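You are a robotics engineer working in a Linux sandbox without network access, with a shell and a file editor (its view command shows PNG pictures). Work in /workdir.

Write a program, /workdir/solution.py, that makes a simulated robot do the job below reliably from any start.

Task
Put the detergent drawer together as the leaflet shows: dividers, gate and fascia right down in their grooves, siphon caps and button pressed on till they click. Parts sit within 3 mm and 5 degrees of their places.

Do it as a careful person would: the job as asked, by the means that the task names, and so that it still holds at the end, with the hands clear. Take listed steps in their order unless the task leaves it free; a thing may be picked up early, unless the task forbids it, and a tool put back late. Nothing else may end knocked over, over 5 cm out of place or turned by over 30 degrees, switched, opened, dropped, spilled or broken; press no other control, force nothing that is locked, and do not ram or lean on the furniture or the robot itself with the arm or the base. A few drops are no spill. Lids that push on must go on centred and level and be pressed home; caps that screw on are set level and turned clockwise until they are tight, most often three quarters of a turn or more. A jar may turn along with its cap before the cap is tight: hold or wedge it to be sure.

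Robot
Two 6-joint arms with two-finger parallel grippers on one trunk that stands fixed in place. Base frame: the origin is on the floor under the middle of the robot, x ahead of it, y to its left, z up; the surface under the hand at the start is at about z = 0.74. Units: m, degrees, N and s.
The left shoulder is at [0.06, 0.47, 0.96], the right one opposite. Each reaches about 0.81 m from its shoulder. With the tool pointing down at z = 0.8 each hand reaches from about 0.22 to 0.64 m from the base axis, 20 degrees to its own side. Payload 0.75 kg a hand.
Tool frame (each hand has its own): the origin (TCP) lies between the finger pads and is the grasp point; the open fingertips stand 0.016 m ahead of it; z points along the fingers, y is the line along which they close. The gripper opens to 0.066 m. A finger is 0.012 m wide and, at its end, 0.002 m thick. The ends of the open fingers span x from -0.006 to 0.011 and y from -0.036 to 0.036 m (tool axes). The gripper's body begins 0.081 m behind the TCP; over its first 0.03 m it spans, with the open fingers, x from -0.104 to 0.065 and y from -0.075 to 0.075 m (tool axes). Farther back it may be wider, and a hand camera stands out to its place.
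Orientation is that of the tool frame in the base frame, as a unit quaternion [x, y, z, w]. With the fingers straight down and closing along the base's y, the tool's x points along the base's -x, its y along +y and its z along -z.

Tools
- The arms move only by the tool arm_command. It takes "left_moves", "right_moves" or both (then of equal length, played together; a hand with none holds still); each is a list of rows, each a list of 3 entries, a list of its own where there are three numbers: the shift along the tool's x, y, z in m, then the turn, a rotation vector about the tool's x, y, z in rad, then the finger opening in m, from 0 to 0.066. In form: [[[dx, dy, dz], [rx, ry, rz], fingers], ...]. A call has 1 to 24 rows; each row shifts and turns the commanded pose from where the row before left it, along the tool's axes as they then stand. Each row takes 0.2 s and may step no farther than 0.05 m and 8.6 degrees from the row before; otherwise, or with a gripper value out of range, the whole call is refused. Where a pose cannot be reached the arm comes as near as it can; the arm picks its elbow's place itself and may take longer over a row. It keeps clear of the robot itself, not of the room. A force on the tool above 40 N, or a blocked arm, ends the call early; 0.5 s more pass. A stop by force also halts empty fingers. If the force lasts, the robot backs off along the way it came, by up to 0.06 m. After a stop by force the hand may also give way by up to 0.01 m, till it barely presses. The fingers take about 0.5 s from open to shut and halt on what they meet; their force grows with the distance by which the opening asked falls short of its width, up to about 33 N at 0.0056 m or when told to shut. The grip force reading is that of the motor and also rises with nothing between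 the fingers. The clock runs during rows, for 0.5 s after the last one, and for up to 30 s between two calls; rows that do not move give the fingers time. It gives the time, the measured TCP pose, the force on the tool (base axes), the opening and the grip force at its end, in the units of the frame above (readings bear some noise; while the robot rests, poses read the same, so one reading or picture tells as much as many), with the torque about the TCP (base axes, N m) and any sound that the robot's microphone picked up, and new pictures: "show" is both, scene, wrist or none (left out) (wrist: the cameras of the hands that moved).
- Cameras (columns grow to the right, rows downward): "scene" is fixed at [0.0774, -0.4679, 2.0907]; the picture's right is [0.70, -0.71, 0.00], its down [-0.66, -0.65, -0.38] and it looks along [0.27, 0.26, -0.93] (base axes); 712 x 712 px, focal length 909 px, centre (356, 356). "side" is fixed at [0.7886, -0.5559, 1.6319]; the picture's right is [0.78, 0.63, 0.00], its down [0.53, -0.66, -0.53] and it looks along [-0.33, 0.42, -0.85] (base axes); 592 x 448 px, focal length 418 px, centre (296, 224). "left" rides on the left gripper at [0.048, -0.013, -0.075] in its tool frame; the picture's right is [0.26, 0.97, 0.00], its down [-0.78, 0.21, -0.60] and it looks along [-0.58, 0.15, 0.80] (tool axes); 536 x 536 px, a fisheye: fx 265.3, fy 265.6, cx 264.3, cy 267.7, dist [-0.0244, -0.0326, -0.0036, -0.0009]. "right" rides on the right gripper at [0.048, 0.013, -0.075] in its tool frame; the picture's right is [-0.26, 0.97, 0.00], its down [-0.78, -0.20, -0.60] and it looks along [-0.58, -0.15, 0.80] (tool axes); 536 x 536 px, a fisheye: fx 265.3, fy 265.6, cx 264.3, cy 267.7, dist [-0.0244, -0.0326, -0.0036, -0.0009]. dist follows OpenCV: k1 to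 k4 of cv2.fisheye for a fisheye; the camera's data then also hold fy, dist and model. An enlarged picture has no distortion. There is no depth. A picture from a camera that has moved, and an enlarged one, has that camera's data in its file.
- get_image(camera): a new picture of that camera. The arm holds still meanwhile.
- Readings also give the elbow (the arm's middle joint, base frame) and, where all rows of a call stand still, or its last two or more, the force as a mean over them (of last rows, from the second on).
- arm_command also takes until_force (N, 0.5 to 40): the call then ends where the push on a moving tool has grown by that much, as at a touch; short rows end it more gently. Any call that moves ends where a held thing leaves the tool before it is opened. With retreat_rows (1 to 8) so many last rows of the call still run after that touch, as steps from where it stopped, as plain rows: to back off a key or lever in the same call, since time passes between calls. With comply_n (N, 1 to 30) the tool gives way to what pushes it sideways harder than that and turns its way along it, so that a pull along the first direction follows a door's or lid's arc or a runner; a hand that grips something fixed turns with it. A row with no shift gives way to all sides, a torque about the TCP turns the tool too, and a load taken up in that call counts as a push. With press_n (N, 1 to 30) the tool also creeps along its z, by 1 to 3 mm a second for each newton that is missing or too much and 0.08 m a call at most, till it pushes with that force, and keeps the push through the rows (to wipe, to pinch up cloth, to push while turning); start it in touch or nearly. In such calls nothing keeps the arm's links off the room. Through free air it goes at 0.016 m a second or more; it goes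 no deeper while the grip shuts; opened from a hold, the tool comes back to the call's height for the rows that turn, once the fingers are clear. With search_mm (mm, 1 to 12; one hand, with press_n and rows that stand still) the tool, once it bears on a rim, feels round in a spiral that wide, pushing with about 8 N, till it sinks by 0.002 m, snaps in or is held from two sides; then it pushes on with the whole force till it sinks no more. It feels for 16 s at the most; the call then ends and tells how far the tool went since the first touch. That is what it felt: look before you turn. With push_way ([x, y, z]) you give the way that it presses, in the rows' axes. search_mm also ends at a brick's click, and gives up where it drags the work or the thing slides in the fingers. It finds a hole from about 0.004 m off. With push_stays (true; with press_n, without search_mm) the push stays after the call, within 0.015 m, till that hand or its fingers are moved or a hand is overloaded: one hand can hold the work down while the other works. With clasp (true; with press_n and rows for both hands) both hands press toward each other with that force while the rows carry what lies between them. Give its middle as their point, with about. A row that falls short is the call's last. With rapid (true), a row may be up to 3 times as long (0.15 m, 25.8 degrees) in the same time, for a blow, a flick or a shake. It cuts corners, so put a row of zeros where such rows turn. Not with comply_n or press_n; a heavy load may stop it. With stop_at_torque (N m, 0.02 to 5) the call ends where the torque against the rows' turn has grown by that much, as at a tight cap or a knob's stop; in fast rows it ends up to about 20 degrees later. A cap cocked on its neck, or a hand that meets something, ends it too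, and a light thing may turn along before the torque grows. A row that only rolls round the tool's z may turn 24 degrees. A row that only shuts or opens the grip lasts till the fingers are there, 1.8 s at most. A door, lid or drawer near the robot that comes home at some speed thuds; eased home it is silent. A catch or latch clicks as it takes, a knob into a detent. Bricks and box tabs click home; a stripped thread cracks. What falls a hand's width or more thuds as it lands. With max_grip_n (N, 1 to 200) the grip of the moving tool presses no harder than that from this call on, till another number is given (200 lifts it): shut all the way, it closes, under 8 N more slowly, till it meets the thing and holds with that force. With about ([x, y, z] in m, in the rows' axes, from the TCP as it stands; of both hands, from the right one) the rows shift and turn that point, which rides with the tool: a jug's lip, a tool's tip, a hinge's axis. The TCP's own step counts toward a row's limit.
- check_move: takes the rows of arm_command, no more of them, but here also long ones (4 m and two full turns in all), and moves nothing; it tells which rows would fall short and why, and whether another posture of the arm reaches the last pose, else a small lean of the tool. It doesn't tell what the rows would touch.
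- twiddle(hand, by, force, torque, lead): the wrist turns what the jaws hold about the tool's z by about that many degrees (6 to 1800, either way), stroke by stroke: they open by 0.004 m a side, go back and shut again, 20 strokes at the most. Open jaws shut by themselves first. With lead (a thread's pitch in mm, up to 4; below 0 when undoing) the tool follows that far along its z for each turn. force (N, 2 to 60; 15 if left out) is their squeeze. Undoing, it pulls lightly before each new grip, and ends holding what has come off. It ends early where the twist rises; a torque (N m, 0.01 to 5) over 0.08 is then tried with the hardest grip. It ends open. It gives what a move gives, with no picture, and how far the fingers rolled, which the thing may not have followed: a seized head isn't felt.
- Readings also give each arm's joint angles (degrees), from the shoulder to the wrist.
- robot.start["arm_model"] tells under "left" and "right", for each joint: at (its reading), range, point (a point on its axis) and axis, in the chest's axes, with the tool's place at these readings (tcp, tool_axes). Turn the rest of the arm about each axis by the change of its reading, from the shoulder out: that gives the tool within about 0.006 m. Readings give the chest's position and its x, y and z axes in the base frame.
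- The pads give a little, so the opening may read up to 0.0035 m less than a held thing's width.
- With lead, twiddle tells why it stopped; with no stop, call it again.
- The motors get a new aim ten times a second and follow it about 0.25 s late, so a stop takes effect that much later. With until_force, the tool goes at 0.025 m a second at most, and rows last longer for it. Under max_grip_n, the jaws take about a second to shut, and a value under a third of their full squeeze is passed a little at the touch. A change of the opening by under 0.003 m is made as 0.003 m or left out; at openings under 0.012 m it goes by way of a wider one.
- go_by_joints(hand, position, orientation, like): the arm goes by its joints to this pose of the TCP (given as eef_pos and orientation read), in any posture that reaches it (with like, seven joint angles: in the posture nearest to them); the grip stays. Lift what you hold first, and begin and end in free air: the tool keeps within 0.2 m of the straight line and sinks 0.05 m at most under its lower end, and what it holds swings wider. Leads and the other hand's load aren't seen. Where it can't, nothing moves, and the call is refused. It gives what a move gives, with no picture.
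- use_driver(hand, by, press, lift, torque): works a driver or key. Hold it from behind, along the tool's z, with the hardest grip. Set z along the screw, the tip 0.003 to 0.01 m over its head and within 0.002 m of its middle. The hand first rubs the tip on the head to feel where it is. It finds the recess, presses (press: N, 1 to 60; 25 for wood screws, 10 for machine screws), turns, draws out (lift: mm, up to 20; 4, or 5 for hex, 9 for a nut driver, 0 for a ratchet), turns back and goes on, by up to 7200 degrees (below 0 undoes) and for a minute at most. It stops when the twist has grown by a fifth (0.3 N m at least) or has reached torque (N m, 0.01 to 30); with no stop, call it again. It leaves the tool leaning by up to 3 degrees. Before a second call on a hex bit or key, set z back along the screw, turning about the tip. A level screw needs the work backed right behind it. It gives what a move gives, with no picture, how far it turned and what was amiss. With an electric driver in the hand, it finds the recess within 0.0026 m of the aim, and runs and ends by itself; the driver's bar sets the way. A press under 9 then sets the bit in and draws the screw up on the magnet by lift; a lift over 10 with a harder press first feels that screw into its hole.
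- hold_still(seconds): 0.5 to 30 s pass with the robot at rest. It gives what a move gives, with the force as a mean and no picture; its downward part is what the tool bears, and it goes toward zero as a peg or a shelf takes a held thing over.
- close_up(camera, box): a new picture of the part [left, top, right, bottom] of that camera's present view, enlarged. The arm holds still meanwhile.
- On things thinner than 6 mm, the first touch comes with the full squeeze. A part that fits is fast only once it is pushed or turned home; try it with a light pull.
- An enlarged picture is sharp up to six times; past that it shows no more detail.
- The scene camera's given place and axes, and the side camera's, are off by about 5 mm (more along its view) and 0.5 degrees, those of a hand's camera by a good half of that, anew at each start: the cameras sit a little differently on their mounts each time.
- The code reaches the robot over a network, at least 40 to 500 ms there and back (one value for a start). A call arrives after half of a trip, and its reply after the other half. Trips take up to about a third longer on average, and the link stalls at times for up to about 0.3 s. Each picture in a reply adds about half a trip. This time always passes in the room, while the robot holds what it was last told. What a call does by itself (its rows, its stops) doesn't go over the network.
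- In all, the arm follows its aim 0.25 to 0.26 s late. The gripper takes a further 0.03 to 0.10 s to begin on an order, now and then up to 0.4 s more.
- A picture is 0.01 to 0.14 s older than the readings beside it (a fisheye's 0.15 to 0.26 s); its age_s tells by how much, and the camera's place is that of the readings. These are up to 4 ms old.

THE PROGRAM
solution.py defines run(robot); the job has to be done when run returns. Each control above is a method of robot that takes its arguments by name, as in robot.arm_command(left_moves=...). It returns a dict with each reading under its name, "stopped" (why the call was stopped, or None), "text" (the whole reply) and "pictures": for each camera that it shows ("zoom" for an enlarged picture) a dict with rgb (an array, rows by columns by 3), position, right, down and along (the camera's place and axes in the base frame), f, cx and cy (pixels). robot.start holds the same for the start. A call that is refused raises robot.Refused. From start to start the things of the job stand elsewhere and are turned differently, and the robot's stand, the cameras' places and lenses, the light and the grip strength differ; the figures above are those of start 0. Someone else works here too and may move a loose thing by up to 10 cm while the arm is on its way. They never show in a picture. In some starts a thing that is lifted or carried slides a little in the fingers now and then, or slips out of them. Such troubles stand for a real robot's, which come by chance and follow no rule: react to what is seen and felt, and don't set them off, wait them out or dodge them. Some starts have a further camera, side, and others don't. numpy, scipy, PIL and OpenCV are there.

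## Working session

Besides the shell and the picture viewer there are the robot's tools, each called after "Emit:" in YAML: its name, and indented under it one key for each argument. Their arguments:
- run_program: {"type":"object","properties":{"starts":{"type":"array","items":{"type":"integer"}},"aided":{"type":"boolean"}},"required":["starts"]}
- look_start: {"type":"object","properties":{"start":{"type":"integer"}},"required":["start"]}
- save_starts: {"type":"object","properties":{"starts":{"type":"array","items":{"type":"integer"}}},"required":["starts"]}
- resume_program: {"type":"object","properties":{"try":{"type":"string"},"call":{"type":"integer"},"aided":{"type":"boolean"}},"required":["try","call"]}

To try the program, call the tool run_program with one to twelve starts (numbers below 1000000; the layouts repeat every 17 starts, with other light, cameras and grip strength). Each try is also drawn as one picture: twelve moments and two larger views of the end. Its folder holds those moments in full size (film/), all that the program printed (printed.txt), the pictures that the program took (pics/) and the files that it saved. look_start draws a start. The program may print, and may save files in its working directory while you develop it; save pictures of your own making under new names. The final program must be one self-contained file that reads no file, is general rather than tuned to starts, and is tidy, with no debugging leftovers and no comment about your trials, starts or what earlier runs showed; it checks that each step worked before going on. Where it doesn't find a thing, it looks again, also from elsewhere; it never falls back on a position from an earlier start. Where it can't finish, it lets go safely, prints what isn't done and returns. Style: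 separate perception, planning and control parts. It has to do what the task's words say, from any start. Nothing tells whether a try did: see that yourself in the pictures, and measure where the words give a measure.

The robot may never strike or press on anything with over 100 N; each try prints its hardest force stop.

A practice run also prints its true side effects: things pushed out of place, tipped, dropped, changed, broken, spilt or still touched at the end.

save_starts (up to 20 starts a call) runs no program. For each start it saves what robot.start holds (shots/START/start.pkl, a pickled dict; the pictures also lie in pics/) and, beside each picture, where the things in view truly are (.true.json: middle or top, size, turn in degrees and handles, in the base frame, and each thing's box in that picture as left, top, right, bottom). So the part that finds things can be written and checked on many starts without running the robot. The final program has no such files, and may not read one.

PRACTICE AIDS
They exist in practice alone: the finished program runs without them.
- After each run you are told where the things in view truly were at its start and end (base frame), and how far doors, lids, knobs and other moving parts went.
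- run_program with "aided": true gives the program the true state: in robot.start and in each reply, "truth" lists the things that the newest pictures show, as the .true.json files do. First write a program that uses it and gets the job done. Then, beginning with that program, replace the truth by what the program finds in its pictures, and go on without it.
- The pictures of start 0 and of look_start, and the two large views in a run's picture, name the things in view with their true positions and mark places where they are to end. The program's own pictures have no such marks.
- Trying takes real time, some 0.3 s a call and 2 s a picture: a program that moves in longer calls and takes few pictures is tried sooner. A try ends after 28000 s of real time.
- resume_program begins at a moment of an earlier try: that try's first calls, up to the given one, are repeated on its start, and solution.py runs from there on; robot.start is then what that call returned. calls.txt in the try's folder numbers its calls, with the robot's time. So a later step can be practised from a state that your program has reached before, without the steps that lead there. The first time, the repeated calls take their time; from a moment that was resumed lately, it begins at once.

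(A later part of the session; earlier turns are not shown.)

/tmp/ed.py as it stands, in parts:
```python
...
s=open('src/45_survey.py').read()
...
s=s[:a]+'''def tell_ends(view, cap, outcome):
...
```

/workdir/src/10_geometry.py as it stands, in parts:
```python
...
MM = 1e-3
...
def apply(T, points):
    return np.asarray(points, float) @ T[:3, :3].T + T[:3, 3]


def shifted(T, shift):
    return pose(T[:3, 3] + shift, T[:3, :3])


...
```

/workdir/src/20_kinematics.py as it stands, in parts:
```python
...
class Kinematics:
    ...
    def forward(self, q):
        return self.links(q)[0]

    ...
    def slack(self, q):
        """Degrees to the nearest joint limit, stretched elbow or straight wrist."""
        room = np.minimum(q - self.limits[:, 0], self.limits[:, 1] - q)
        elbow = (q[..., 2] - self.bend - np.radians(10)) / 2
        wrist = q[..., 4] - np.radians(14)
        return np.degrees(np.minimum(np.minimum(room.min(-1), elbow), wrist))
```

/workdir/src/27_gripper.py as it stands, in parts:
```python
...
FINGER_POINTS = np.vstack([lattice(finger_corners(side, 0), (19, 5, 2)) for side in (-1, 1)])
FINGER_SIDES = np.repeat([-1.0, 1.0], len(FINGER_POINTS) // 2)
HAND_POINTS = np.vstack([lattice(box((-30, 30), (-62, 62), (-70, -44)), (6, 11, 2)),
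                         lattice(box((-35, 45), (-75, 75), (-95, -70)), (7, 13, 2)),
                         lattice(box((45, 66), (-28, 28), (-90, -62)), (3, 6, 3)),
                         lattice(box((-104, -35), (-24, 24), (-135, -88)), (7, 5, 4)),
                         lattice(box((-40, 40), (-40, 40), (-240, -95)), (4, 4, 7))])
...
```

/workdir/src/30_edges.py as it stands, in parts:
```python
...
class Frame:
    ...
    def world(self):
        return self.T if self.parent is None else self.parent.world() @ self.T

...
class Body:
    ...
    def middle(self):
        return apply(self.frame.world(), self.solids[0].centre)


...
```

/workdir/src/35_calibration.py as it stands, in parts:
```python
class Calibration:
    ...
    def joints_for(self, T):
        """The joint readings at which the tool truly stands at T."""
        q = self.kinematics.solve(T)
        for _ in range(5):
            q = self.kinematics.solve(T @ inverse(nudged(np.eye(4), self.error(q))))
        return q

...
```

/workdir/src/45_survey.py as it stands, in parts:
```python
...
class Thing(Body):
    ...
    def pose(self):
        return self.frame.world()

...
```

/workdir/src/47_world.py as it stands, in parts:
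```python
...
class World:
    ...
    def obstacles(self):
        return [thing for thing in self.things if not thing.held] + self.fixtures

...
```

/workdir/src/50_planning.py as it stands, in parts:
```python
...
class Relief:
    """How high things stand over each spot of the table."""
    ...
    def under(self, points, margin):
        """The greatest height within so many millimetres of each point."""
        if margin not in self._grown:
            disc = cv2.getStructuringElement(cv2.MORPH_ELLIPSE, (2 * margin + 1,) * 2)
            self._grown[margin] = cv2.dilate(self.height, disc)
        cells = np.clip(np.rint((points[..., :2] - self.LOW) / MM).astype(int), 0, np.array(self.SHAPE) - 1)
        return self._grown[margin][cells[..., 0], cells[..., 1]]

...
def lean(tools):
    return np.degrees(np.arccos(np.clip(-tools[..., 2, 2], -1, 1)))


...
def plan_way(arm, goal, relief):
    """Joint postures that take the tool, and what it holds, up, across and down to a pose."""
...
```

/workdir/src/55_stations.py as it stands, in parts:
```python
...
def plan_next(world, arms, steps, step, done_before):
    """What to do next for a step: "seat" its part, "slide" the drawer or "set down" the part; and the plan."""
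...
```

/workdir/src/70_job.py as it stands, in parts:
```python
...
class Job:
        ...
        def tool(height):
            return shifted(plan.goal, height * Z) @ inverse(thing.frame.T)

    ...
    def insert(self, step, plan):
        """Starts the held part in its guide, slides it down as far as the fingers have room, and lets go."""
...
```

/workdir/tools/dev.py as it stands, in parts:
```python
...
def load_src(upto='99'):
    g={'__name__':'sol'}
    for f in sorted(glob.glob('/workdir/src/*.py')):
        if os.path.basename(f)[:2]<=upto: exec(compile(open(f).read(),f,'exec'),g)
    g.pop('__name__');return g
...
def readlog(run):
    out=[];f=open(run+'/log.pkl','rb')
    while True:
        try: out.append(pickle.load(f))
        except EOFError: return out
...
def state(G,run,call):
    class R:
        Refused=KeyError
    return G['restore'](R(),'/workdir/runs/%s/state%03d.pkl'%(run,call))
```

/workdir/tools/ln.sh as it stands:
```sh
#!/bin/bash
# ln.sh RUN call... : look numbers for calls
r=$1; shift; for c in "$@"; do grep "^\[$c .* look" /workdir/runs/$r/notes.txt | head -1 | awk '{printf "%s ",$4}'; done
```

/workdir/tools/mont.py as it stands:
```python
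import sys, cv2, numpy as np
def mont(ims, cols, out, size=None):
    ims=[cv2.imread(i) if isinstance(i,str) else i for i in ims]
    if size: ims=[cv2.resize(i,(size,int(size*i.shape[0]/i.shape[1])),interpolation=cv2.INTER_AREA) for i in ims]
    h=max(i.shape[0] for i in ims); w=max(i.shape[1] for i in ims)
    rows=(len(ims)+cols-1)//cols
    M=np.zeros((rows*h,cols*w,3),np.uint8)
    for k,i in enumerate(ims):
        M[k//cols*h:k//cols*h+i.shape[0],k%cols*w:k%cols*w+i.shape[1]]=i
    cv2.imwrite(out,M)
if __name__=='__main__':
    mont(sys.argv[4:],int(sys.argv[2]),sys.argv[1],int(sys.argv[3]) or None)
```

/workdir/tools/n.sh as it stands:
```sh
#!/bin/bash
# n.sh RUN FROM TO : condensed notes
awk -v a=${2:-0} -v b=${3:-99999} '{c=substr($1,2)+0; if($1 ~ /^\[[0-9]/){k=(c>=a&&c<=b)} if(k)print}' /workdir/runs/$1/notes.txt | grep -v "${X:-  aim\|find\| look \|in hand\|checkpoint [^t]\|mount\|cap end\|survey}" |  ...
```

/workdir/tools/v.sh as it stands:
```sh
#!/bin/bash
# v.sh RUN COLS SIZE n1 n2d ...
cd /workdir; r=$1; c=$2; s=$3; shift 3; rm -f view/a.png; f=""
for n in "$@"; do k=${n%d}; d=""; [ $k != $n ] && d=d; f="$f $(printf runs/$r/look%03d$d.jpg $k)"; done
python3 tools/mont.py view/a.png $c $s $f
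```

Emit:
run_program:
  starts: [1,6,7,14,2,3,4,9]

```text
start 1: the program ran to its end; ended at 1006 s after 515 calls; force stops 1, the hardest at 40 N; side effects: dd siphon0 is still touched; picture: runs/034_start1/film.png
truly, at the start (base frame, m): detergent drawer middle [0.469, -0.045, 0.764], turned 58.0 degrees; long divider middle [0.574, -0.352, 0.771], turned -99.0 degrees; short divider middle [0.55, 0.217, 0.771], turned -88.0 degrees; short divider middle [0.553, 0.152, 0.771], turned -88.0 degrees; liquid gate middle [0.442, 0.18, 0.776], turned -88.0 degrees; softener cover middle [0.495, -0.339, 0.759], turned -99.0 degrees; drawer fascia middle [0.498, 0.283, 0.784], turned -88.0 degrees; siphon cap middle [0.372, -0.262, 0.754], turned 176.0 degrees; siphon cap middle [0.386, -0.297, 0.757], turned 26.0 degrees; release button middle [0.355, -0.371, 0.754], turned -66.0 degrees; divider board middle [0.5, 0.22, 0.75], turned -88.0 degrees; siphon board middle [0.49, -0.338, 0.751], turned -99.0 degrees
truly, at the end (base frame, m): detergent drawer middle [0.407, -0.065, 0.764], turned -92.0 degrees; long divider middle [0.407, -0.065, 0.766], turned -92.0 degrees; short divider middle [0.434, -0.104, 0.766], turned 88.0 degrees; short divider middle [0.437, -0.03, 0.766], turned 88.0 degrees; liquid gate middle [0.379, -0.054, 0.771], turned 87.0 degrees; softener cover middle [0.496, -0.338, 0.759], turned -99.0 degrees; drawer fascia middle [0.498, 0.282, 0.784], turned -88.0 degrees; siphon cap middle [0.058, -0.217, 0.841], turned 3.0 degrees; siphon cap middle [0.435, -0.067, 0.766], turned 176.0 degrees; release button middle [0.356, -0.37, 0.753], turned -64.0 degrees
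the right arm was stopped: stopped in row 1 (right hand): the force on the tool passed its limit at 40 N (the readings are from after the stop); the commanded pose is now the measured one
the cap is nowhere to be seen
the cap is nowhere to be seen
the cap is nowhere to be seen
the cap is nowhere to be seen
Not done: cap, cover, button, fascia

start 6: the program ran to its end; ended at 330 s after 203 calls; force stops 0; side effects: none; picture: runs/034_start6/film.png
truly, at the start (base frame, m): detergent drawer middle [0.455, -0.014, 0.764], turned -157.0 degrees; long divider middle [0.521, -0.377, 0.771], turned 84.0 degrees; short divider middle [0.533, 0.214, 0.771], turned -90.0 degrees; short divider middle [0.533, 0.149, 0.771], turned -90.0 degrees; liquid gate middle [0.423, 0.181, 0.776], turned -90.0 degrees; softener cover middle [0.472, -0.316, 0.759], turned -100.0 degrees; drawer fascia middle [0.508, 0.247, 0.784], turned 95.0 degrees; siphon cap middle [0.376, -0.264, 0.757], turned -16.0 degrees; siphon cap middle [0.4, -0.333, 0.757], turned -97.0 degrees; release button middle [0.382, -0.404, 0.757], turned -134.0 degrees; divider board middle [0.483, 0.219, 0.75], turned -90.0 degrees; siphon board middle [0.467, -0.315, 0.751], turned -100.0 degrees
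truly, at the end (base frame, m): detergent drawer middle [0.38, -0.023, 0.764], turned -97.0 degrees; long divider middle [0.38, -0.023, 0.766], turned -97.0 degrees; short divider middle [0.533, 0.214, 0.771], turned -90.0 degrees; short divider middle [0.413, 0.01, 0.766], turned -97.0 degrees; liquid gate middle [0.423, 0.181, 0.776], turned -90.0 degrees; softener cover middle [0.472, -0.316, 0.759], turned -100.0 degrees; drawer fascia middle [0.508, 0.247, 0.784], turned 95.0 degrees; siphon cap middle [0.377, -0.263, 0.757], turned 50.0 degrees; siphon cap middle [0.401, -0.333, 0.757], turned -17.0 degrees; release button middle [0.382, -0.404, 0.757], turned -150.0 degrees
the left arm cannot go that way
the left arm cannot go that way
the left arm cannot go that way
the left arm cannot go that way
the left arm cannot go that way
Not done: short divider, gate, cap, cap, cover, button, fascia

start 7: the program ran to its end; ended at 1070 s after 664 calls; force stops 0; side effects: none; picture: runs/034_start7/film.png
truly, at the start (base frame, m): detergent drawer middle [0.451, -0.022, 0.764], turned 8.0 degrees; long divider middle [0.583, -0.301, 0.771], turned -86.0 degrees; short divider middle [0.516, 0.27, 0.771], turned -78.0 degrees; short divider middle [0.529, 0.206, 0.771], turned -78.0 degrees; liquid gate middle [0.415, 0.215, 0.776], turned -78.0 degrees; softener cover middle [0.513, -0.195, 0.759], turned 88.0 degrees; drawer fascia middle [0.453, 0.326, 0.784], turned -78.0 degrees; siphon cap middle [0.366, -0.212, 0.755], turned -173.0 degrees; siphon cap middle [0.403, -0.278, 0.757], turned 19.0 degrees; release button middle [0.407, -0.35, 0.757], turned 91.0 degrees; divider board middle [0.466, 0.264, 0.75], turned -78.0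 degrees; siphon board middle [0.498, -0.307, 0.751], turned -86.0 degrees
truly, at the end (base frame, m): detergent drawer middle [0.422, -0.039, 0.764], turned -93.0 degrees; long divider middle [0.422, -0.039, 0.766], turned -93.0 degrees; short divider middle [0.452, -0.004, 0.766], turned -93.0 degrees; short divider middle [0.449, -0.078, 0.766], turned 87.0 degrees; liquid gate middle [0.394, -0.027, 0.771], turned -93.0 degrees; softener cover middle [0.449, -0.077, 0.792], turned 87.0 degrees; drawer fascia middle [0.427, 0.079, 0.775], turned -93.0 degrees; siphon cap middle [0.447, -0.115, 0.766], turned -107.0 degrees; siphon cap middle [0.45, -0.041, 0.766], turned 88.0 degrees; release button middle [0.39, -0.136, 0.785], turned -93.0 degrees
the drawer is not where it was
the cap is not where it was
the button is not where it was
the button does not enter its guide
The drawer is put together.

start 14: the program ran to its end; ended at 1393 s after 758 calls; force stops 0; side effects: none; picture: runs/034_start14/film.png
truly, at the start (base frame, m): detergent drawer middle [0.561, -0.127, 0.764], turned -165.0 degrees; long divider middle [0.629, -0.443, 0.771], turned -94.0 degrees; short divider middle [0.591, 0.116, 0.771], turned -92.0 degrees; short divider middle [0.589, 0.051, 0.771], turned -92.0 degrees; liquid gate middle [0.48, 0.086, 0.776], turned -92.0 degrees; softener cover middle [0.549, -0.437, 0.759], turned -94.0 degrees; drawer fascia middle [0.566, 0.29, 0.754], turned 67.0 degrees; siphon cap middle [0.41, -0.364, 0.748], turned 176.0 degrees; siphon cap middle [0.473, -0.431, 0.769], turned -94.0 degrees; release button middle [0.518, -0.584, 0.748], turned -16.0 degrees; siphon board middle [0.544, -0.437, 0.751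], turned -94.0 degrees; divider board middle [0.541, 0.122, 0.75], turned -92.0 degrees
truly, at the end (base frame, m): detergent drawer middle [0.483, -0.118, 0.764], turned -32.0 degrees; long divider middle [0.483, -0.118, 0.766], turned -32.0 degrees; short divider middle [0.468, -0.075, 0.766], turned 148.0 degrees; short divider middle [0.53, -0.115, 0.766], turned 148.0 degrees; liquid gate middle [0.459, -0.137, 0.771], turned 147.0 degrees; softener cover middle [0.53, -0.115, 0.792], turned 148.0 degrees; drawer fascia middle [0.373, 0.249, 0.775], turned -22.0 degrees; siphon cap middle [0.561, -0.135, 0.766], turned 0.0 degrees; siphon cap middle [0.499, -0.095, 0.766], turned -141.0 degrees; release button middle [0.552, -0.195, 0.785], turned -33.0 degrees
the button is not where it was
solution.py:869: RuntimeWarning: invalid value encountered in divide
  for angle, scale in itertools.product(np.arange(-turns, turns + 1) * 2 * cell / size, (0.95, 1, 1.05)):
solution.py:871: RuntimeWarning: invalid value encountered in cast
  cells = np.round((pixels @ M.T + centre + 0.5) / cell - 0.5).astype(int) + margin - span
solution.py:873: RuntimeWarning: invalid value encountered in cast
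  bins = np.round((np.arctan2(normal[:, 1], normal[:, 0]) + angle) * 8 / np.pi).astype(int) % 8
SVD did not converge
SVD did not converge
SVD did not converge
SVD did not converge
the fascia does not enter its guide
Not done: fascia

start 2: the program ran to its end; ended at 900 s after 506 calls; force stops 0; side effects: none; picture: runs/034_start2/film.png
truly, at the start (base frame, m): detergent drawer middle [0.501, -0.12, 0.764], turned -17.0 degrees; long divider middle [0.59, -0.431, 0.771], turned -93.0 degrees; short divider middle [0.519, 0.165, 0.771], turned -95.0 degrees; short divider middle [0.513, 0.1, 0.771], turned -95.0 degrees; liquid gate middle [0.406, 0.142, 0.776], turned -95.0 degrees; softener cover middle [0.528, -0.368, 0.759], turned -92.0 degrees; drawer fascia middle [0.511, 0.263, 0.784], turned -96.0 degrees; siphon cap middle [0.389, -0.355, 0.757], turned -49.0 degrees; siphon cap middle [0.303, -0.442, 0.748], turned 12.0 degrees; release button middle [0.401, -0.491, 0.757], turned -175.0 degrees; divider board middle [0.47, 0.175, 0.75], turned -95.0 degrees
truly, at the end (base frame, m): detergent drawer middle [0.409, -0.084, 0.764], turned -99.0 degrees; long divider middle [0.409, -0.084, 0.766], turned -100.0 degrees; short divider middle [0.43, -0.126, 0.766], turned 81.0 degrees; short divider middle [0.442, -0.053, 0.766], turned 81.0 degrees; liquid gate middle [0.382, -0.069, 0.771], turned 80.0 degrees; softener cover middle [0.43, -0.126, 0.792], turned -100.0 degrees; drawer fascia middle [0.428, 0.033, 0.775], turned -99.0 degrees; siphon cap middle [0.424, -0.162, 0.766], turned -178.0 degrees; siphon cap middle [0.436, -0.089, 0.766], turned -57.0 degrees; release button middle [0.365, -0.177, 0.785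], turned -99.0 degrees
the gate does not enter its guide
The drawer is put together.

start 3: the program ran to its end; ended at 1337 s after 658 calls; force stops 0; side effects: none; picture: runs/034_start3/film.png
truly, at the start (base frame, m): detergent drawer middle [0.459, -0.142, 0.764], turned 178.0 degrees; long divider middle [0.556, -0.439, 0.771], turned -91.0 degrees; short divider middle [0.535, 0.117, 0.771], turned -90.0 degrees; short divider middle [0.535, 0.052, 0.771], turned -90.0 degrees; liquid gate middle [0.425, 0.084, 0.776], turned -90.0 degrees; softener cover middle [0.476, -0.437, 0.759], turned -91.0 degrees; drawer fascia middle [0.556, 0.274, 0.775], turned 97.0 degrees; siphon cap middle [0.356, -0.342, 0.757], turned -94.0 degrees; siphon cap middle [0.366, -0.424, 0.757], turned -126.0 degrees; release button middle [0.445, -0.557, 0.757], turned -63.0 degrees; divider board middle [0.485, 0.122, 0.75], turned -90.0 degrees; siphon board middle [0.471, -0.437, 0.751], turned -91.0 degrees; drawer leaflet middle [0.734, -0.198, 0.873], turned -90.0 degrees
truly, at the end (base frame, m): detergent drawer middle [0.478, -0.121, 0.764], turned -23.0 degrees; long divider middle [0.478, -0.121, 0.766], turned -23.0 degrees; short divider middle [0.455, -0.081, 0.766], turned 157.0 degrees; short divider middle [0.524, -0.11, 0.766], turned 157.0 degrees; liquid gate middle [0.458, -0.142, 0.771], turned 157.0 degrees; softener cover middle [0.524, -0.11, 0.792], turned 157.0 degrees; drawer fascia middle [0.369, -0.075, 0.775], turned -23.0 degrees; siphon cap middle [0.49, -0.095, 0.766], turned 175.0 degrees; siphon cap middle [0.558, -0.124, 0.766], turned -108.0 degrees; release button middle [0.558, -0.185, 0.785], turned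 -23.0 degrees
the drawer is not where it was
the drawer is not where it was
the drawer is not where it was
solution.py:869: RuntimeWarning: invalid value encountered in divide
  for angle, scale in itertools.product(np.arange(-turns, turns + 1) * 2 * cell / size, (0.95, 1, 1.05)):
solution.py:871: RuntimeWarning: invalid value encountered in cast
  cells = np.round((pixels @ M.T + centre + 0.5) / cell - 0.5).astype(int) + margin - span
solution.py:873: RuntimeWarning: invalid value encountered in cast
  bins = np.round((np.arctan2(normal[:, 1], normal[:, 0]) + angle) * 8 / np.pi).astype(int) % 8
SVD did not converge
the fingers do not get to the cap
the fingers do not get to the cap
the left arm cannot go that way
The drawer is put together.

start 4: the program ran to its end; ended at 689 s after 404 calls; force stops 0; side effects: none; picture: runs/034_start4/film.png
truly, at the start (base frame, m): detergent drawer middle [0.476, -0.039, 0.764], turned -138.0 degrees; long divider middle [0.491, -0.379, 0.771], turned -85.0 degrees; short divider middle [0.48, 0.217, 0.771], turned -92.0 degrees; short divider middle [0.478, 0.152, 0.771], turned -92.0 degrees; liquid gate middle [0.369, 0.187, 0.776], turned -92.0 degrees; softener cover middle [0.415, -0.381, 0.759], turned -102.0 degrees; drawer fascia middle [0.454, 0.334, 0.784], turned 98.0 degrees; siphon cap middle [0.357, -0.227, 0.757], turned -162.0 degrees; siphon cap middle [0.313, -0.299, 0.757], turned -99.0 degrees; release button middle [0.329, -0.45, 0.757], turned 147.0 degrees; divider board middle [0.43, 0.224, 0.75], turned -92.0 degrees; siphon board middle [0.418, -0.33, 0.751], turned -86.0 degrees
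truly, at the end (base frame, m): detergent drawer middle [0.364, 0.028, 0.764], turned -169.0 degrees; long divider middle [0.364, 0.028, 0.766], turned -169.0 degrees; short divider middle [0.325, 0.254, 0.771], turned -23.0 degrees; short divider middle [0.405, 0.008, 0.766], turned -168.0 degrees; liquid gate middle [0.369, 0.188, 0.776], turned -92.0 degrees; softener cover middle [0.415, -0.381, 0.759], turned -102.0 degrees; drawer fascia middle [0.454, 0.334, 0.784], turned 98.0 degrees; siphon cap middle [0.357, -0.228, 0.757], turned -79.0 degrees; siphon cap middle [0.311, -0.299, 0.757], turned 157.0 degrees; release button middle [0.329, -0.45, 0.757], turned 147.0 degrees
the short divider does not enter its guide
the left arm was stopped: stopped in row 5 (left hand): the held thing left the tool; the commanded pose is now the measured one
the short divider does not enter its guide
there is no way to get the short divider to its place
there is no way to get the short divider to its place
Not done: short divider, short divider, gate, cap, cap, cover, button, fascia

start 9: the program ran to its end; ended at 962 s after 507 calls; force stops 0; side effects: none; picture: runs/034_start9/film.png
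truly, at the start (base frame, m): detergent drawer middle [0.43, -0.045, 0.764], turned 8.0 degrees; long divider middle [0.508, -0.288, 0.771], turned -78.0 degrees; short divider middle [0.498, 0.25, 0.771], turned -94.0 degrees; short divider middle [0.494, 0.185, 0.771], turned -94.0 degrees; liquid gate middle [0.386, 0.224, 0.776], turned -94.0 degrees; softener cover middle [0.43, -0.305, 0.759], turned -78.0 degrees; drawer fascia middle [0.419, 0.356, 0.784], turned 152.0 degrees; siphon cap middle [0.33, -0.282, 0.757], turned 70.0 degrees; siphon cap middle [0.299, -0.351, 0.753], turned -148.0 degrees; release button middle [0.334, -0.401, 0.757], turned 134.0 degrees; siphon board middle [0.425, -0.306, 0.751], turned -78.0 degrees; divider board middle [0.449, 0.258, 0.75], turned -94.0 degrees; drawer leaflet middle [0.705, 0.06, 0.873], turned -90.0 degrees
truly, at the end (base frame, m): detergent drawer middle [0.419, -0.039, 0.764], turned -71.0 degrees; long divider middle [0.419, -0.039, 0.766], turned -71.0 degrees; short divider middle [0.434, 0.004, 0.766], turned -70.0 degrees; short divider middle [0.459, -0.066, 0.766], turned 110.0 degrees; liquid gate middle [0.389, -0.039, 0.771], turned -71.0 degrees; softener cover middle [0.458, -0.066, 0.792], turned -71.0 degrees; drawer fascia middle [0.381, 0.072, 0.775], turned -71.0 degrees; siphon cap middle [0.47, -0.101, 0.766], turned -82.0 degrees; siphon cap middle [0.446, -0.031, 0.766], turned 170.0 degrees; release button middle [0.425, -0.142, 0.785], turned -71.0 degrees
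the fingers missed the long divider
the cap is not where it was
The drawer is put together.
```

```bash
cd /workdir; tools/n.sh 034_start1 255 420 | head -60; echo; tools/n.sh 034_start6 90 140
```

```text
[263 508s] SOUND ['heard: thud']
[301 605s] TROUBLE the cap is nowhere to be seen
[301 605s] checkpoint trouble
[369 735s] TROUBLE the cap is nowhere to be seen
[369 735s] checkpoint trouble

[90 173s] rel [-0.47 20.47 27.27 -1.59 20.24 32.08] 3.1
[92 176s] rel [ 0.07 11.08 7.11 -0.16 10.87 11.74] 0.5
[94 179s] rel [-0.66 7.53 2.2 -0.67 7.34 6.67] 0.7
[96 182s] rel [ 0.1 0.36 -5.12 0.24 0.17 -0.61] 0.8
[98 185s] rel [ 0.12 -0.13 -5.05 0.01 -0.3 -0.81] 1.2
[101 190s] rel [ 0.36 27.32 27.14 1.02 27.04 32.52] 2.1
[103 193s] rel [ 0.01 8.35 6.52 0.1 8.13 11.3 ] 0.6
[105 196s] rel [-0.54 4.68 3.31 -0.28 4.49 7.81] 0.9
[107 199s] rel [ 0.21 -0.42 -5.27 0.8 -0.54 -1.7 ] 2.0
[107 199s] down 0.000
[109 204s] rel [ 0.41 -0.31 -42.47 -0.05 -0.31 -42.31] 31.8
[112 209s] off seat short divider 0.5 [-0.06 0.01 0.56] 0.683
[112 209s] next short divider None -inf best -8.2
[116 225s] slide to [ 0.37 -0.02] -95.672 9
[116 225s] take drawer right -5.77 lean 0.0 [113.5 25.2 46. ] 0.003 0.013
[123 237s] gripped [-0.08 0.15 -0.34] 0.002
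[129 251s] slid to [ 0.37 -0.02] -96.303
[129 251s] next short divider -10.8 -10.8 best -10.2
[131 260s] TROUBLE the left arm cannot go that way
[131 260s] checkpoint trouble
```

```bash
cd /workdir; X="  aim\|find\|in hand\|checkpoint [^t]\|mount" tools/n.sh 034_start1 205 264 | tail -42
```

```text
[207 418s] look 55 [ 0.22 0.08 0.04 0.02 -0. -0.07] drawe:0.69 sipho:0.72 divid:0.75 cover:0.61 gate:0.53 cap:0.65 long :0.67 short:0.73 short:0.66
[207 418s] off seat cap 0.65 [-0.14 0.09 1.23] 1.275
[210 425s] look 56 [-0.04 -0.03 0.27 -0.18 0.39 -0.01] drawe:0.83 gate:0.43 cap:0.43 long :0.54 short:0.66
[210 425s] off seat cap 0.43 [-0.02 -0.1 0.92] 0.953
[212 428s] look 57 [ 0.1 0.05 0.05 -0.08 0.26 -0.01] drawe:0.82 gate:0.43 cap:0.30 long :0.49 short:0.66
[214 434s] SOUND ['heard: snap']
[214 434s] pressed 9 0.0 [ 1.59 1.51 -4.37] [ 0.21 -0.2 10.16]
[218 438s] look 58 [-0.03 0.01 0.19 0.06 0.06 0. ] drawe:0.83 gate:0.43 cap:0.46 long :0.55 short:0.65
[218 438s] off seat cap 0.46 [-0.03 -0.02 0.16] 0.168
[218 438s] next cap -2.4 -2.0 best -2.0
[221 447s] look 59 [ 0.19 0.27 1.09 -0.36 -0.09 -0.11] drawe:0.65 sipho:0.76 cover:0.75 gate:0.72 cap:0.64 long :0.52
[221 447s] take cap right -2.96 lean 33.0 [ 5.8 0. 38.76] 0.016 0.013
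[225 453s] look 60 [-0.21 0.48 -1.11 -0. 0.26 0.11] drawe:0.41 sipho:0.75 cap:0.70 butto:0.57
[227 456s] look 61 [ 0.69 0.16 -0.48 0.28 -0.27 0.12] drawe:0.43 sipho:0.78 cap:0.70 butto:0.63
[236 475s] STOPPED right stopped in row 1 (right hand): the force on the tool passed its limit at 40 N (the readings are from after the stop); the commanded pose is now t
[236 475s] TROUBLE the right arm was stopped: stopped in row 1 (right hand): the force on the tool passed its limit at 40 N (the readings are from after the stop); the co
[236 475s] checkpoint trouble
[247 486s] survey [('drawer', (0.79)), ('gate', 0.0), ('cap', 0.0), ('long divider', 0.0), ('short divider', 0.0), ('short divider', 0.0), ('divider board', (0.74)), ('si
[262 486s] survey [('drawer', (0.78)), ('gate', 0.0), ('cap', 0.0), ('long divider', 0.0), ('short divider', 0.0), ('short divider', 0.0), ('siphon board', (0.71)), ('div
[263 508s] SOUND ['heard: thud']
```

```bash
cd /workdir; X="zzz" tools/n.sh 034_start1 227 236 | cut -c1-130; tools/v.sh 034_start1 2 700 59 61
```

```text
[227 456s] look 61 [ 0.69 0.16 -0.48 0.28 -0.27 0.12] drawe:0.43 sipho:0.78 cap:0.70 butto:0.63
[228 459s] aim [ 0.48 -0.34 -3.26 0.1 -0.05 -0.01] [-5.3 -4.1 8.8]
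[229 461s] aim [-0.54 -0.9 -3.28 -0.44 -0.13 0.27] [-8.1 -4.6 14.8]
[230 463s] aim [-0.74 0.13 -3.12 0.01 -0.05 0.13] [-5. -4.3 15. ]
[231 465s] aim [ 0.59 0.54 -2.64 0.3 -0.23 0.4 ] [-8.9 -5.9 20.9]
[232 467s] aim [ 0.51 0.49 -2.73 0.2 -0.22 0.08] [-7.6 -5.3 20.1]
[233 469s] aim [ 0.78 -0.38 -2.84 0.02 -0.2 0.25] [-9.6 -6.3 22.8]
[234 471s] aim [ 0.67 -0.31 -2.9 -0.1 -0.04 -0.2 ] [-9.1 -5.1 21.6]
[235 474s] aim [ 0.35 -0.41 -2.88 -0.08 0.07 -0.2 ] [-8.8 -5.9 22.8]
[236 475s] STOPPED right stopped in row 1 (right hand): the force on the tool passed its limit at 40 N (the readings are from afte
[236 475s] TROUBLE the right arm was stopped: stopped in row 1 (right hand): the force on the tool passed its limit at 40 N (the r
[236 475s] checkpoint trouble
```

View /workdir/view/a.png

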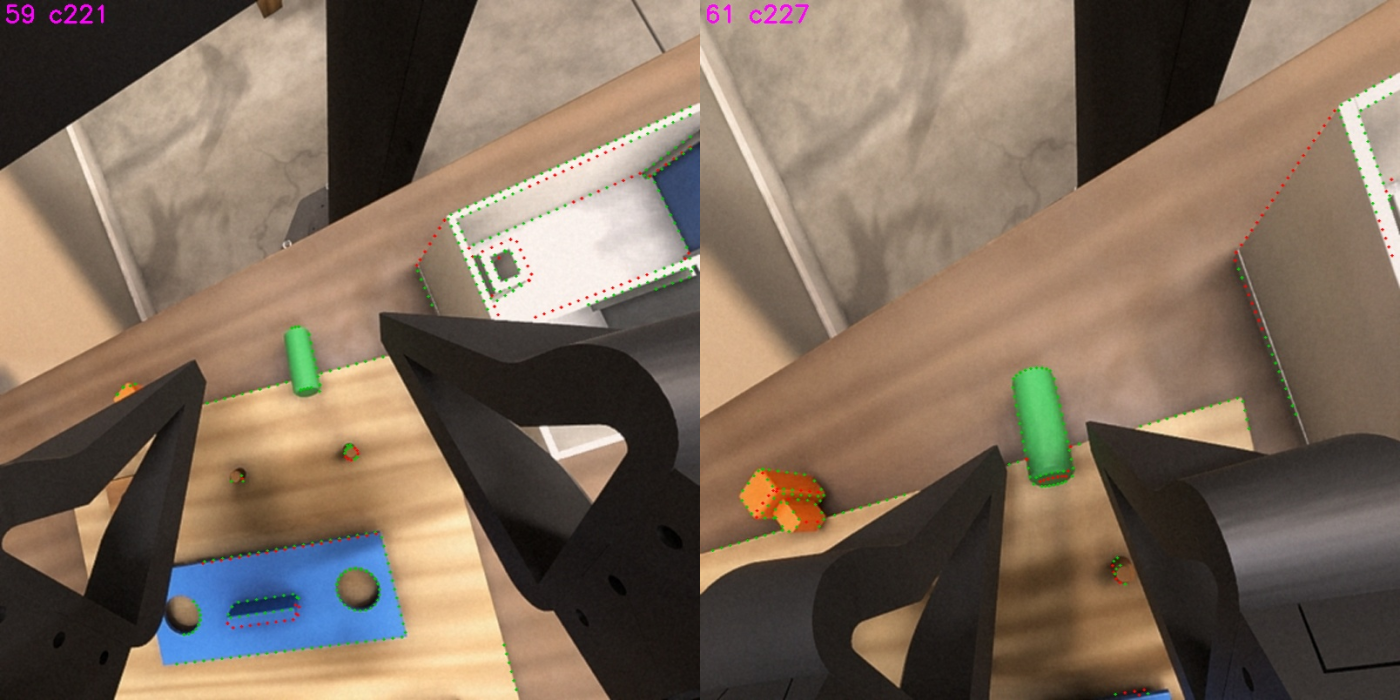

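```bash
cd /workdir; cat > exp/t1.py <<'E'
import sys;sys.path.insert(0,'tools')
from dev import *
G=load_src();globals().update(G)
J,ex=state(G,'034_start1',236)
arm=J.arms[1];T=arm.tool();print(T, lean(T),arm.width,arm.opening)
R=Relief([t for t in J.world.obstacles() if t.name!='cap'])
for nm,P in (('fing',FINGER_POINTS+0.0145*FINGER_SIDES[:,None]*Y),('hand',HAND_POINTS)):
    W=apply(T,P);c=W[:,2]-R.under(W,2);k=np.argsort(c)[:4];print(nm,c[k]/MM,P[k]/MM,W[k])
for t in J.world.things: print(t.name,t.middle(),t.pose()[:3,2])
L=readlog('runs/034_start1')
for i in range(228,239): print(i,L[i][0],L[i][2].get('right_eef_pos'),L[i][2].get('right_wrist_force'),L[i][2].get('right_wrist_torque'),L[i][2].get('right_width'))
E
python3 exp/t1.py
```

```text
[[-0.82  0.21 -0.53  0.39]
 [ 0.17  0.98  0.12 -0.26]
 [ 0.54  0.01 -0.84  0.77]
 [ 0.    0.    0.    1.  ]] 32.650474339545056 0.0192 0.0Traceback (most recent call last):
  File "/workdir/exp/t1.py", line 6, in <module>
    R=Relief([t for t in J.world.obstacles() if t.name!='cap'])
                                                ^^^^^^
AttributeError: 'Body' object has no attribute 'name'. Did you mean: 'frame'?
```

```bash
cd /workdir; sed -i "s/if t.name!='cap'/if getattr(t,'name','')!='cap'/" exp/t1.py; python3 exp/t1.py | tail -n +6
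```

```text
 [ -2.2  -14.5   16.  ]
 [ -2.2   14.5   16.  ]
 [ -2.2   16.15  16.  ]] [[ 0.38 -0.28  0.75]
 [ 0.38 -0.28  0.75]
 [ 0.38 -0.25  0.75]
 [ 0.38 -0.25  0.75]]
hand [27.37 27.58 27.79 28.  ] [[-104.  -24.  -88.]
 [-104.  -12.  -88.]
 [-104.    0.  -88.]
 [-104.   12.  -88.]] [[ 0.51 -0.31  0.78]
 [ 0.52 -0.3   0.78]
 [ 0.52 -0.29  0.78]
 [ 0.52 -0.28  0.78]]
drawer [ 0.4  -0.06  0.76] [ 0. -0.  1.]
siphon board [ 0.49 -0.33  0.75] [-0.  0.  1.]
divider board [0.5  0.22 0.75] [-0.  0.  1.]
leaflet [ 0.76 -0.13  0.87] [-0.  0.  1.]
cover [ 0.49 -0.33  0.76] [0.01 0.01 1.  ]
gate [ 0.37 -0.05  0.77] [ 0. -0.  1.]
cap [ 0.43 -0.06  0.77] [ 0. -0.  1.]
cap [ 0.37 -0.26  0.75] [ 0.95 -0.2   0.22]
button [ 0.35 -0.37  0.75] [-0.91 -0.37 -0.19]
long divider [ 0.4  -0.06  0.77] [ 0. -0.  1.]
fascia [0.5  0.29 0.78] [ 0.01 -0.01  1.  ]
short divider [ 0.43 -0.02  0.77] [ 0. -0.  1.]
short divider [ 0.43 -0.09  0.77] [ 0. -0.  1.]
228 arm_command [0.3889, -0.2675, 0.7636] [-5.3, -4.1, 8.8] [-0.18, 0.15, 0.07] 0.0292
229 arm_command [0.3899, -0.2671, 0.7636] [-8.1, -4.6, 14.8] [-0.19, -0.01, 0.02] 0.0294
230 arm_command [0.3901, -0.268, 0.7635] [-5.0, -4.3, 15.0] [-0.3, 0.29, 0.07] 0.0294
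231 arm_command [0.3888, -0.2684, 0.763] [-8.9, -5.9, 20.9] [-0.33, 0.13, 0.0] 0.0299
232 arm_command [0.3889, -0.2683, 0.7631] [-7.6, -5.3, 20.1] [-0.4, 0.4, 0.06] 0.0299
233 arm_command [0.3886, -0.2675, 0.7632] [-9.6, -6.3, 22.8] [-0.42, 0.17, 0.0] 0.0301
234 arm_command [0.3887, -0.2675, 0.7633] [-9.1, -5.1, 21.6] [-0.41, 0.39, 0.08] 0.0298
235 arm_command [0.389, -0.2674, 0.7633] [-8.8, -5.9, 22.8] [-0.36, 0.33, 0.06] 0.0298
236 arm_command [0.3899, -0.2685, 0.7638] [-1.5, 0.0, 3.0] [0.0, -0.03, 0.0] 0.0192
237 go_by_joints [0.3899, -0.2685, 0.7638] [-1.0, -0.7, -0.1] [-0.06, 0.1, 0.05] 0.0194
238 arm_command [0.3911, -0.2686, 0.8217] [3.0, 1.4, -1.4] [-0.06, 0.12, 0.12] 0.0151
```

```bash
cd /workdir; X="  aim\|find\|in hand\|checkpoint [^t]\|mount\|survey" tools/n.sh 034_start6 129 160 | tail -12; cat > exp/t1.py <<'E'
import sys;sys.path.insert(0,'tools')
from dev import *
G=load_src();globals().update(G)
J,ex=state(G,'034_start6',131)
step=[s for s in J.steps if not s.done][0]
what,plan=plan_next(J.world,J.arms,J.steps,step,['slide'])
arm=plan.arm;K=arm.kinematics
print(what,plan.quality,arm.side,plan.thing.middle(),plan.grip,K.limits*57.3)
for h in (0,.03,.05,.07):
    T=shifted(plan.thing.pose()@plan.grip,h*Z);q=arm.calibration.joints_for(T);print(h,lean(T),q*57.3,K.slack(q))
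T=plan.goal@plan.grip;q=arm.calibration.joints_for(T);print('goal',lean(T),q*57.3,K.slack(q))
P=np.array(plan_way(arm,shifted(plan.thing.pose()@plan.grip,.07*Z),Relief(J.world.obstacles())));print(K.slack(P),[round(K.forward(q)[2,3],3) for q in P])
E
python3 exp/t1.py
```

```text
[129 251s] look 38 [-0.82 -0.82 0.23 0.01 0.09 0.18] drawe:0.74 sipho:0.65 divid:0.68 long :0.37 short:0.50
[129 251s] slid to [ 0.37 -0.02] -96.303
[129 251s] next short divider -10.8 -10.8 best -10.2
[131 260s] TROUBLE the left arm cannot go that way
[131 260s] checkpoint trouble
[141 260s] next short divider -11.1 -11.1 best -10.4
[142 272s] TROUBLE the left arm cannot go that way
[142 272s] checkpoint trouble
[156 272s] next short divider -11.2 -11.2 best -10.5
[157 287s] TROUBLE the left arm cannot go that way
[157 287s] checkpoint trouble
seat -10.858838752935204 left [0.52 0.22 0.77] [[-0.   -1.    0.   -0.  ]
 [-0.79  0.    0.61 -0.01]
 [-0.61  0.   -0.79  0.04]
 [ 0.    0.    0.    1.  ]] [[-175.01  175.01]
 [-104.01   70.01]
 [   2.    178.01]
 [-175.01  175.01]
 [-105.01  126.01]
 [-175.01  175.01]]
0 37.92495315189645 [ -38.55   74.91   20.54   29.22  109.75 -123.48] -4.902493377802771
0.03 37.92495315189645 [ -38.55   72.11   20.54   29.7   112.15 -121.97] -2.10225340232378
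0.05 37.92495315189645 [ -38.55   70.25   20.54   30.06  113.75 -120.94] -0.34307600778799885
0.07 37.92495315189645 [ -38.55   68.39   20.54   30.45  115.33 -119.9 ] -0.34307600778799247
goal 37.45448833246293 [-47.05  54.56  62.8  -43.12  46.99  76.92] 15.442421305193635
[30.7  29.52 28.34 27.17 25.99 24.81 23.63 22.46 21.28 19.18 16.74 14.3  11.86  9.42  6.98  4.54  2.1  -0.34] [np.float64(1.075), np.float64(1.076), np.float64(1.075), np.float64(1.072), np.float64(1.067), np.float64(1.06), np.float64(1.052), np.float64(1.041), np.float64(1.029), np.float64(1.015), np.float64(1.0), np.float64(0.983), np.float64(0.966), np.float64(0.947), np.float64(0.927), np.float64(0.906), np.float64(0.885), np.float64(0.864)]
```

```bash
cd /workdir; W=140 tools/n.sh 034_start4 85 404 | grep -v "lengthwise" | awk 'NR<=75'
```

```text
[86 158s] gripped [-0.63 -0.12 0.24] 0.001
[92 173s] rel [-1.09 26.05 26.57 -0.9 25.75 32.23] 2.1
[94 176s] rel [ 1.11 8.03 6.14 1.44 7.84 10.51] 2.4
[96 179s] rel [-0.14 4.93 1.71 -0.21 4.72 6.41] 1.0
[98 181s] rel [0.59 3.05 0.07 0.81 2.76 5.61] 1.4
[101 186s] rel [-1.41 23.21 28.98 -1.17 23.05 33.16] 2.3
[103 189s] rel [-1.03 10.18 5.89 -0.84 9.96 10.7 ] 0.7
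[109 201s] rel [-0.39 7.55 2.78 -0.8 7.33 7.65] 0.8
[111 203s] rel [-0.17 2.62 -0.82 -0.48 2.26 5.3 ] 2.5
[114 208s] rel [-1.96 25.72 29.12 -2.12 25.53 33.63] 2.1
[116 211s] rel [ 1.37 6.25 6.84 1.71 6.08 11.12] 1.4
[120 218s] rel [1.09 2.69 3.3 1.16 2.5 7.76] 0.5
[122 221s] rel [-1.13 0.54 -6.58 -0.11 0.21 -0.82] 5.0
[124 223s] rel [-1.31 0.75 -7.26 -0.17 0.38 -1.19] 5.7
[127 228s] rel [ 1.44 21.97 29.62 0.89 21.86 33.01] 1.8
[129 231s] rel [ 0.27 8.05 7.66 0.16 7.91 11.54] 0.5
[131 234s] rel [0.12 4.54 2.28 0.02 4.31 7.16] 0.2
[133 236s] rel [ 0.3 0.44 -5.69 0.24 0.04 0.84] 2.3
[135 238s] rel [-0.55 0.74 -6.75 -0.28 0.32 -0.13] 3.3
[138 243s] rel [-0.91 22.87 28.4 -0.96 22.75 31.9 ] 2.1
[140 246s] rel [-1.19 13.93 7.75 -1.16 13.75 12.1 ] 1.0
[149 264s] rel [-1.89 8.96 2.8 -1.88 8.74 7.66] 0.4
[151 267s] rel [-1.16 4.68 0.49 -1.03 4.38 6.06] 3.2
[154 272s] rel [-3.2 28.79 26.76 -3.37 28.57 31.53] 2.7
[156 275s] rel [ 2.96 4.35 8.11 2.87 4.16 12.61] 2.0
[159 280s] rel [ 1.51 -0.03 2.67 1.57 -0.23 7.31] 0.4
[161 282s] rel [-1.13 0.45 -5.62 -0.17 0.09 0.45] 6.3
[163 284s] rel [-1.59 0.62 -5.57 -0.43 0.29 0.26] 6.4
[165 290s] TROUBLE the short divider does not enter its guide
[165 290s] checkpoint trouble
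[177 304s] next short divider -0.7 -0.7 best -0.6
[180 324s] rel [-2.92 23.12 27.54 -3.6 22.92 32.12] 6.0
[182 327s] rel [2.43 7.2 5.44 2.06 7.08 9.09] 4.0
[184 330s] rel [-0.02 5.66 3.78 0.65 5.43 8.7 ] 1.1
[186 332s] rel [-0.09 2.73 1.92 0.6 2.35 8.21] 2.6
[189 338s] rel [ 0.54 25.68 26.86 0.27 25.48 31.41] 1.6
[191 341s] rel [-0.34 9.83 5.4 -0.14 9.63 9.98] 1.0
[195 348s] rel [-0.41 6.93 3.5 -0.47 6.76 7.72] 0.7
[197 351s] rel [0.25 4.29 1.83 0.26 4. 7.4 ] 2.6
[200 356s] rel [-1.34 25.4 28.27 -1.45 25.2 32.8 ] 1.9
[202 359s] rel [ 1.91 6.34 5.88 1.74 6.16 10.32] 1.9
[205 364s] rel [1.09 2.91 3.79 1.25 2.71 8.45] 0.8
[207 367s] rel [0.8 3.1 1.09 2.04 2.78 6.73] 2.2
[210 372s] rel [ 1.38 21.95 27.64 0.74 21.77 32.03] 1.1
[212 375s] rel [-1.23 7.71 6.41 -1.24 7.49 11.23] 2.1
[215 380s] rel [ 0.18 7.1 5.12 0.49 6.82 10.57] 0.8
[217 383s] rel [-0.24 4.91 -1.58 1.19 3.85 8.88] 3.3
[220 388s] rel [ 0.34 24.75 28.29 -0.77 24.52 33.05] 1.3
[222 391s] rel [-0.46 11.85 4.31 -0.41 11.66 8.79] 1.8
[226 398s] rel [-1.36 10.84 4.01 -1.24 10.64 8.61] 0.4
[228 401s] rel [-1.2 7.31 1.46 -0.94 6.89 8.1 ] 2.7
[231 406s] rel [-0.79 29.81 30.08 -1.14 29.6 34.81] 1.5
[233 409s] rel [ 2.08 2.5 6.07 2.11 2.33 10.3 ] 1.0
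[239 421s] rel [ 0.16 1.33 2.38 -0.56 1.14 6.8 ] 3.4
[245 432s] rel [ 1.67 2.73 5.64 1.03 2.55 10.02] 0.8
[247 435s] rel [-0.22 -0.37 -1.45 -1.8 -0.68 4.03] 5.5
[248 438s] STOPPED left stopped in row 5 (left hand): the held thing left the tool; the commanded pose is now the measured one [ 1.8 -3.2 0.
[248 438s] TROUBLE the left arm was stopped: stopped in row 5 (left hand): the held thing left the tool; the commanded pose is now the measu
[248 438s] checkpoint trouble
[266 454s] next short divider -1.2 -1.2 best -1.1
[269 474s] take short divider left -1.18 lean 6.0 [ 3.69 -0. 41.57] 0.003 0.013
[278 492s] gripped [-0.6 0.17 -0.49] 0.001
[284 503s] rel [-1.01 25.07 29.76 -0.79 24.87 34.33] 1.7
[286 506s] rel [1.82 8.37 4.94 2.15 8.2 9.07] 3.6
[288 509s] rel [ 0.08 4.67 2.62 -0.22 4.48 7.11] 0.4
[290 512s] rel [0.51 1.82 0.42 0.12 1.54 5.85] 1.6
[293 517s] rel [-1.63 24.08 26.89 -1.44 23.85 31.83] 2.7
[295 520s] rel [-0.92 9.85 5.84 -1.01 9.67 10.21] 0.7
[302 534s] rel [-0.64 7.62 2.53 -0.34 7.42 7.08] 0.6
[304 536s] rel [0.52 3.23 0.63 1.15 2.96 5.87] 2.9
[307 542s] rel [-0.82 26.96 29.92 -0.64 26.73 34.84] 2.1
[309 545s] rel [ 1.43 4.14 7.15 1.56 4. 11.01] 1.6
[312 550s] rel [1.08 3.25 2.95 0.98 2.99 8.19] 0.8
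[314 553s] rel [ 1.85 0.3 -0.02 1.91 -0.19 7.18] 2.2
[317 558s] rel [ 1.87 21.72 29.79 1.99 21.6 33.37] 2.3
```

```bash
cd /workdir; X="zzz" tools/n.sh 034_start4 60 99 | grep -v "  aim" | cut -c1-170 | tail -22; tools/v.sh 034_start4 3 600 $(tools/ln.sh 034_start4 96 98 131 133 135 161)
```

```text
[79 146s] look 20 [-1.75 -4.75 0.79 -0.09 -2.35 -1.85] drawe:0.73 divid:0.73 gate:0.39 fasci:0.45 short:0.58 short:0.42
[79 146s] take short divider left -1.79 lean 17.0 [-4.52 0. 41.04] 0.003 0.013
[82 151s] look 21 [ 0.01 0.89 -0.29 0.2 -0.02 -0.01] drawe:0.66 divid:0.62 short:0.51 short:0.53
[83 154s] aim [ 0.79 0.61 0.32 -0.01 -0.32 0.15] [ 1. -0.5 1.9]
[84 154s] look 22 [-0.08 -0.25 0.01 -0.2 0.11 -0.03] drawe:0.66 divid:0.56 short:0.45 short:0.52
[85 156s] aim [-0.53 0.12 -0.41 0.11 0.42 0.14] [-0.8 -1. 2. ]
[86 158s] gripped [-0.63 -0.12 0.24] 0.001
[89 160s] in hand [0. 0. 0. 0. 0. 0.]
[89 160s] look 23 [ 0.25 -1.39 -0.09 -0.22 -0.2 -0.02] drawe:0.63 sipho:0.69 divid:0.63 long :0.63 short:0.45 short:0.51
[91 173s] checkpoint hover
[92 173s] in hand [0. 0. 0. 0. 0. 0.]
[92 173s] look 24 [ 1.45 -0.69 -0.88 -0.54 0.64 0.07] drawe:0.75 short:0.62
[92 173s] rel [-1.09 26.05 26.57 -0.9 25.75 32.23] 2.1
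[93 176s] aim [ 0.66 0.04 0.85 -0.24 -0.14 0.16] [ 6.8 -9.2 -2.3]
[94 176s] look 25 [-0.03 0.47 -0.01 -0.01 -0.01 0.02] drawe:0.74 short:0.50
[94 176s] rel [ 1.11 8.03 6.14 1.44 7.84 10.51] 2.4
[95 179s] aim [ 0.04 0.06 1.15 0.16 -0.1 -0.12] [ 6.9 -9. -2.7]
[96 179s] look 26 [-0.01 -0.09 0.01 0.07 0.01 0.03] drawe:0.74 short:0.54
[96 179s] rel [-0.14 4.93 1.71 -0.21 4.72 6.41] 1.0
[98 181s] in hand [0. 0. 0. 0. 0. 0.]
[98 181s] look 27 [ 0.25 0.01 -0.15 0.04 -0.01 0.02] drawe:0.70 short:0.53
[98 181s] rel [0.59 3.05 0.07 0.81 2.76 5.61] 1.4
```

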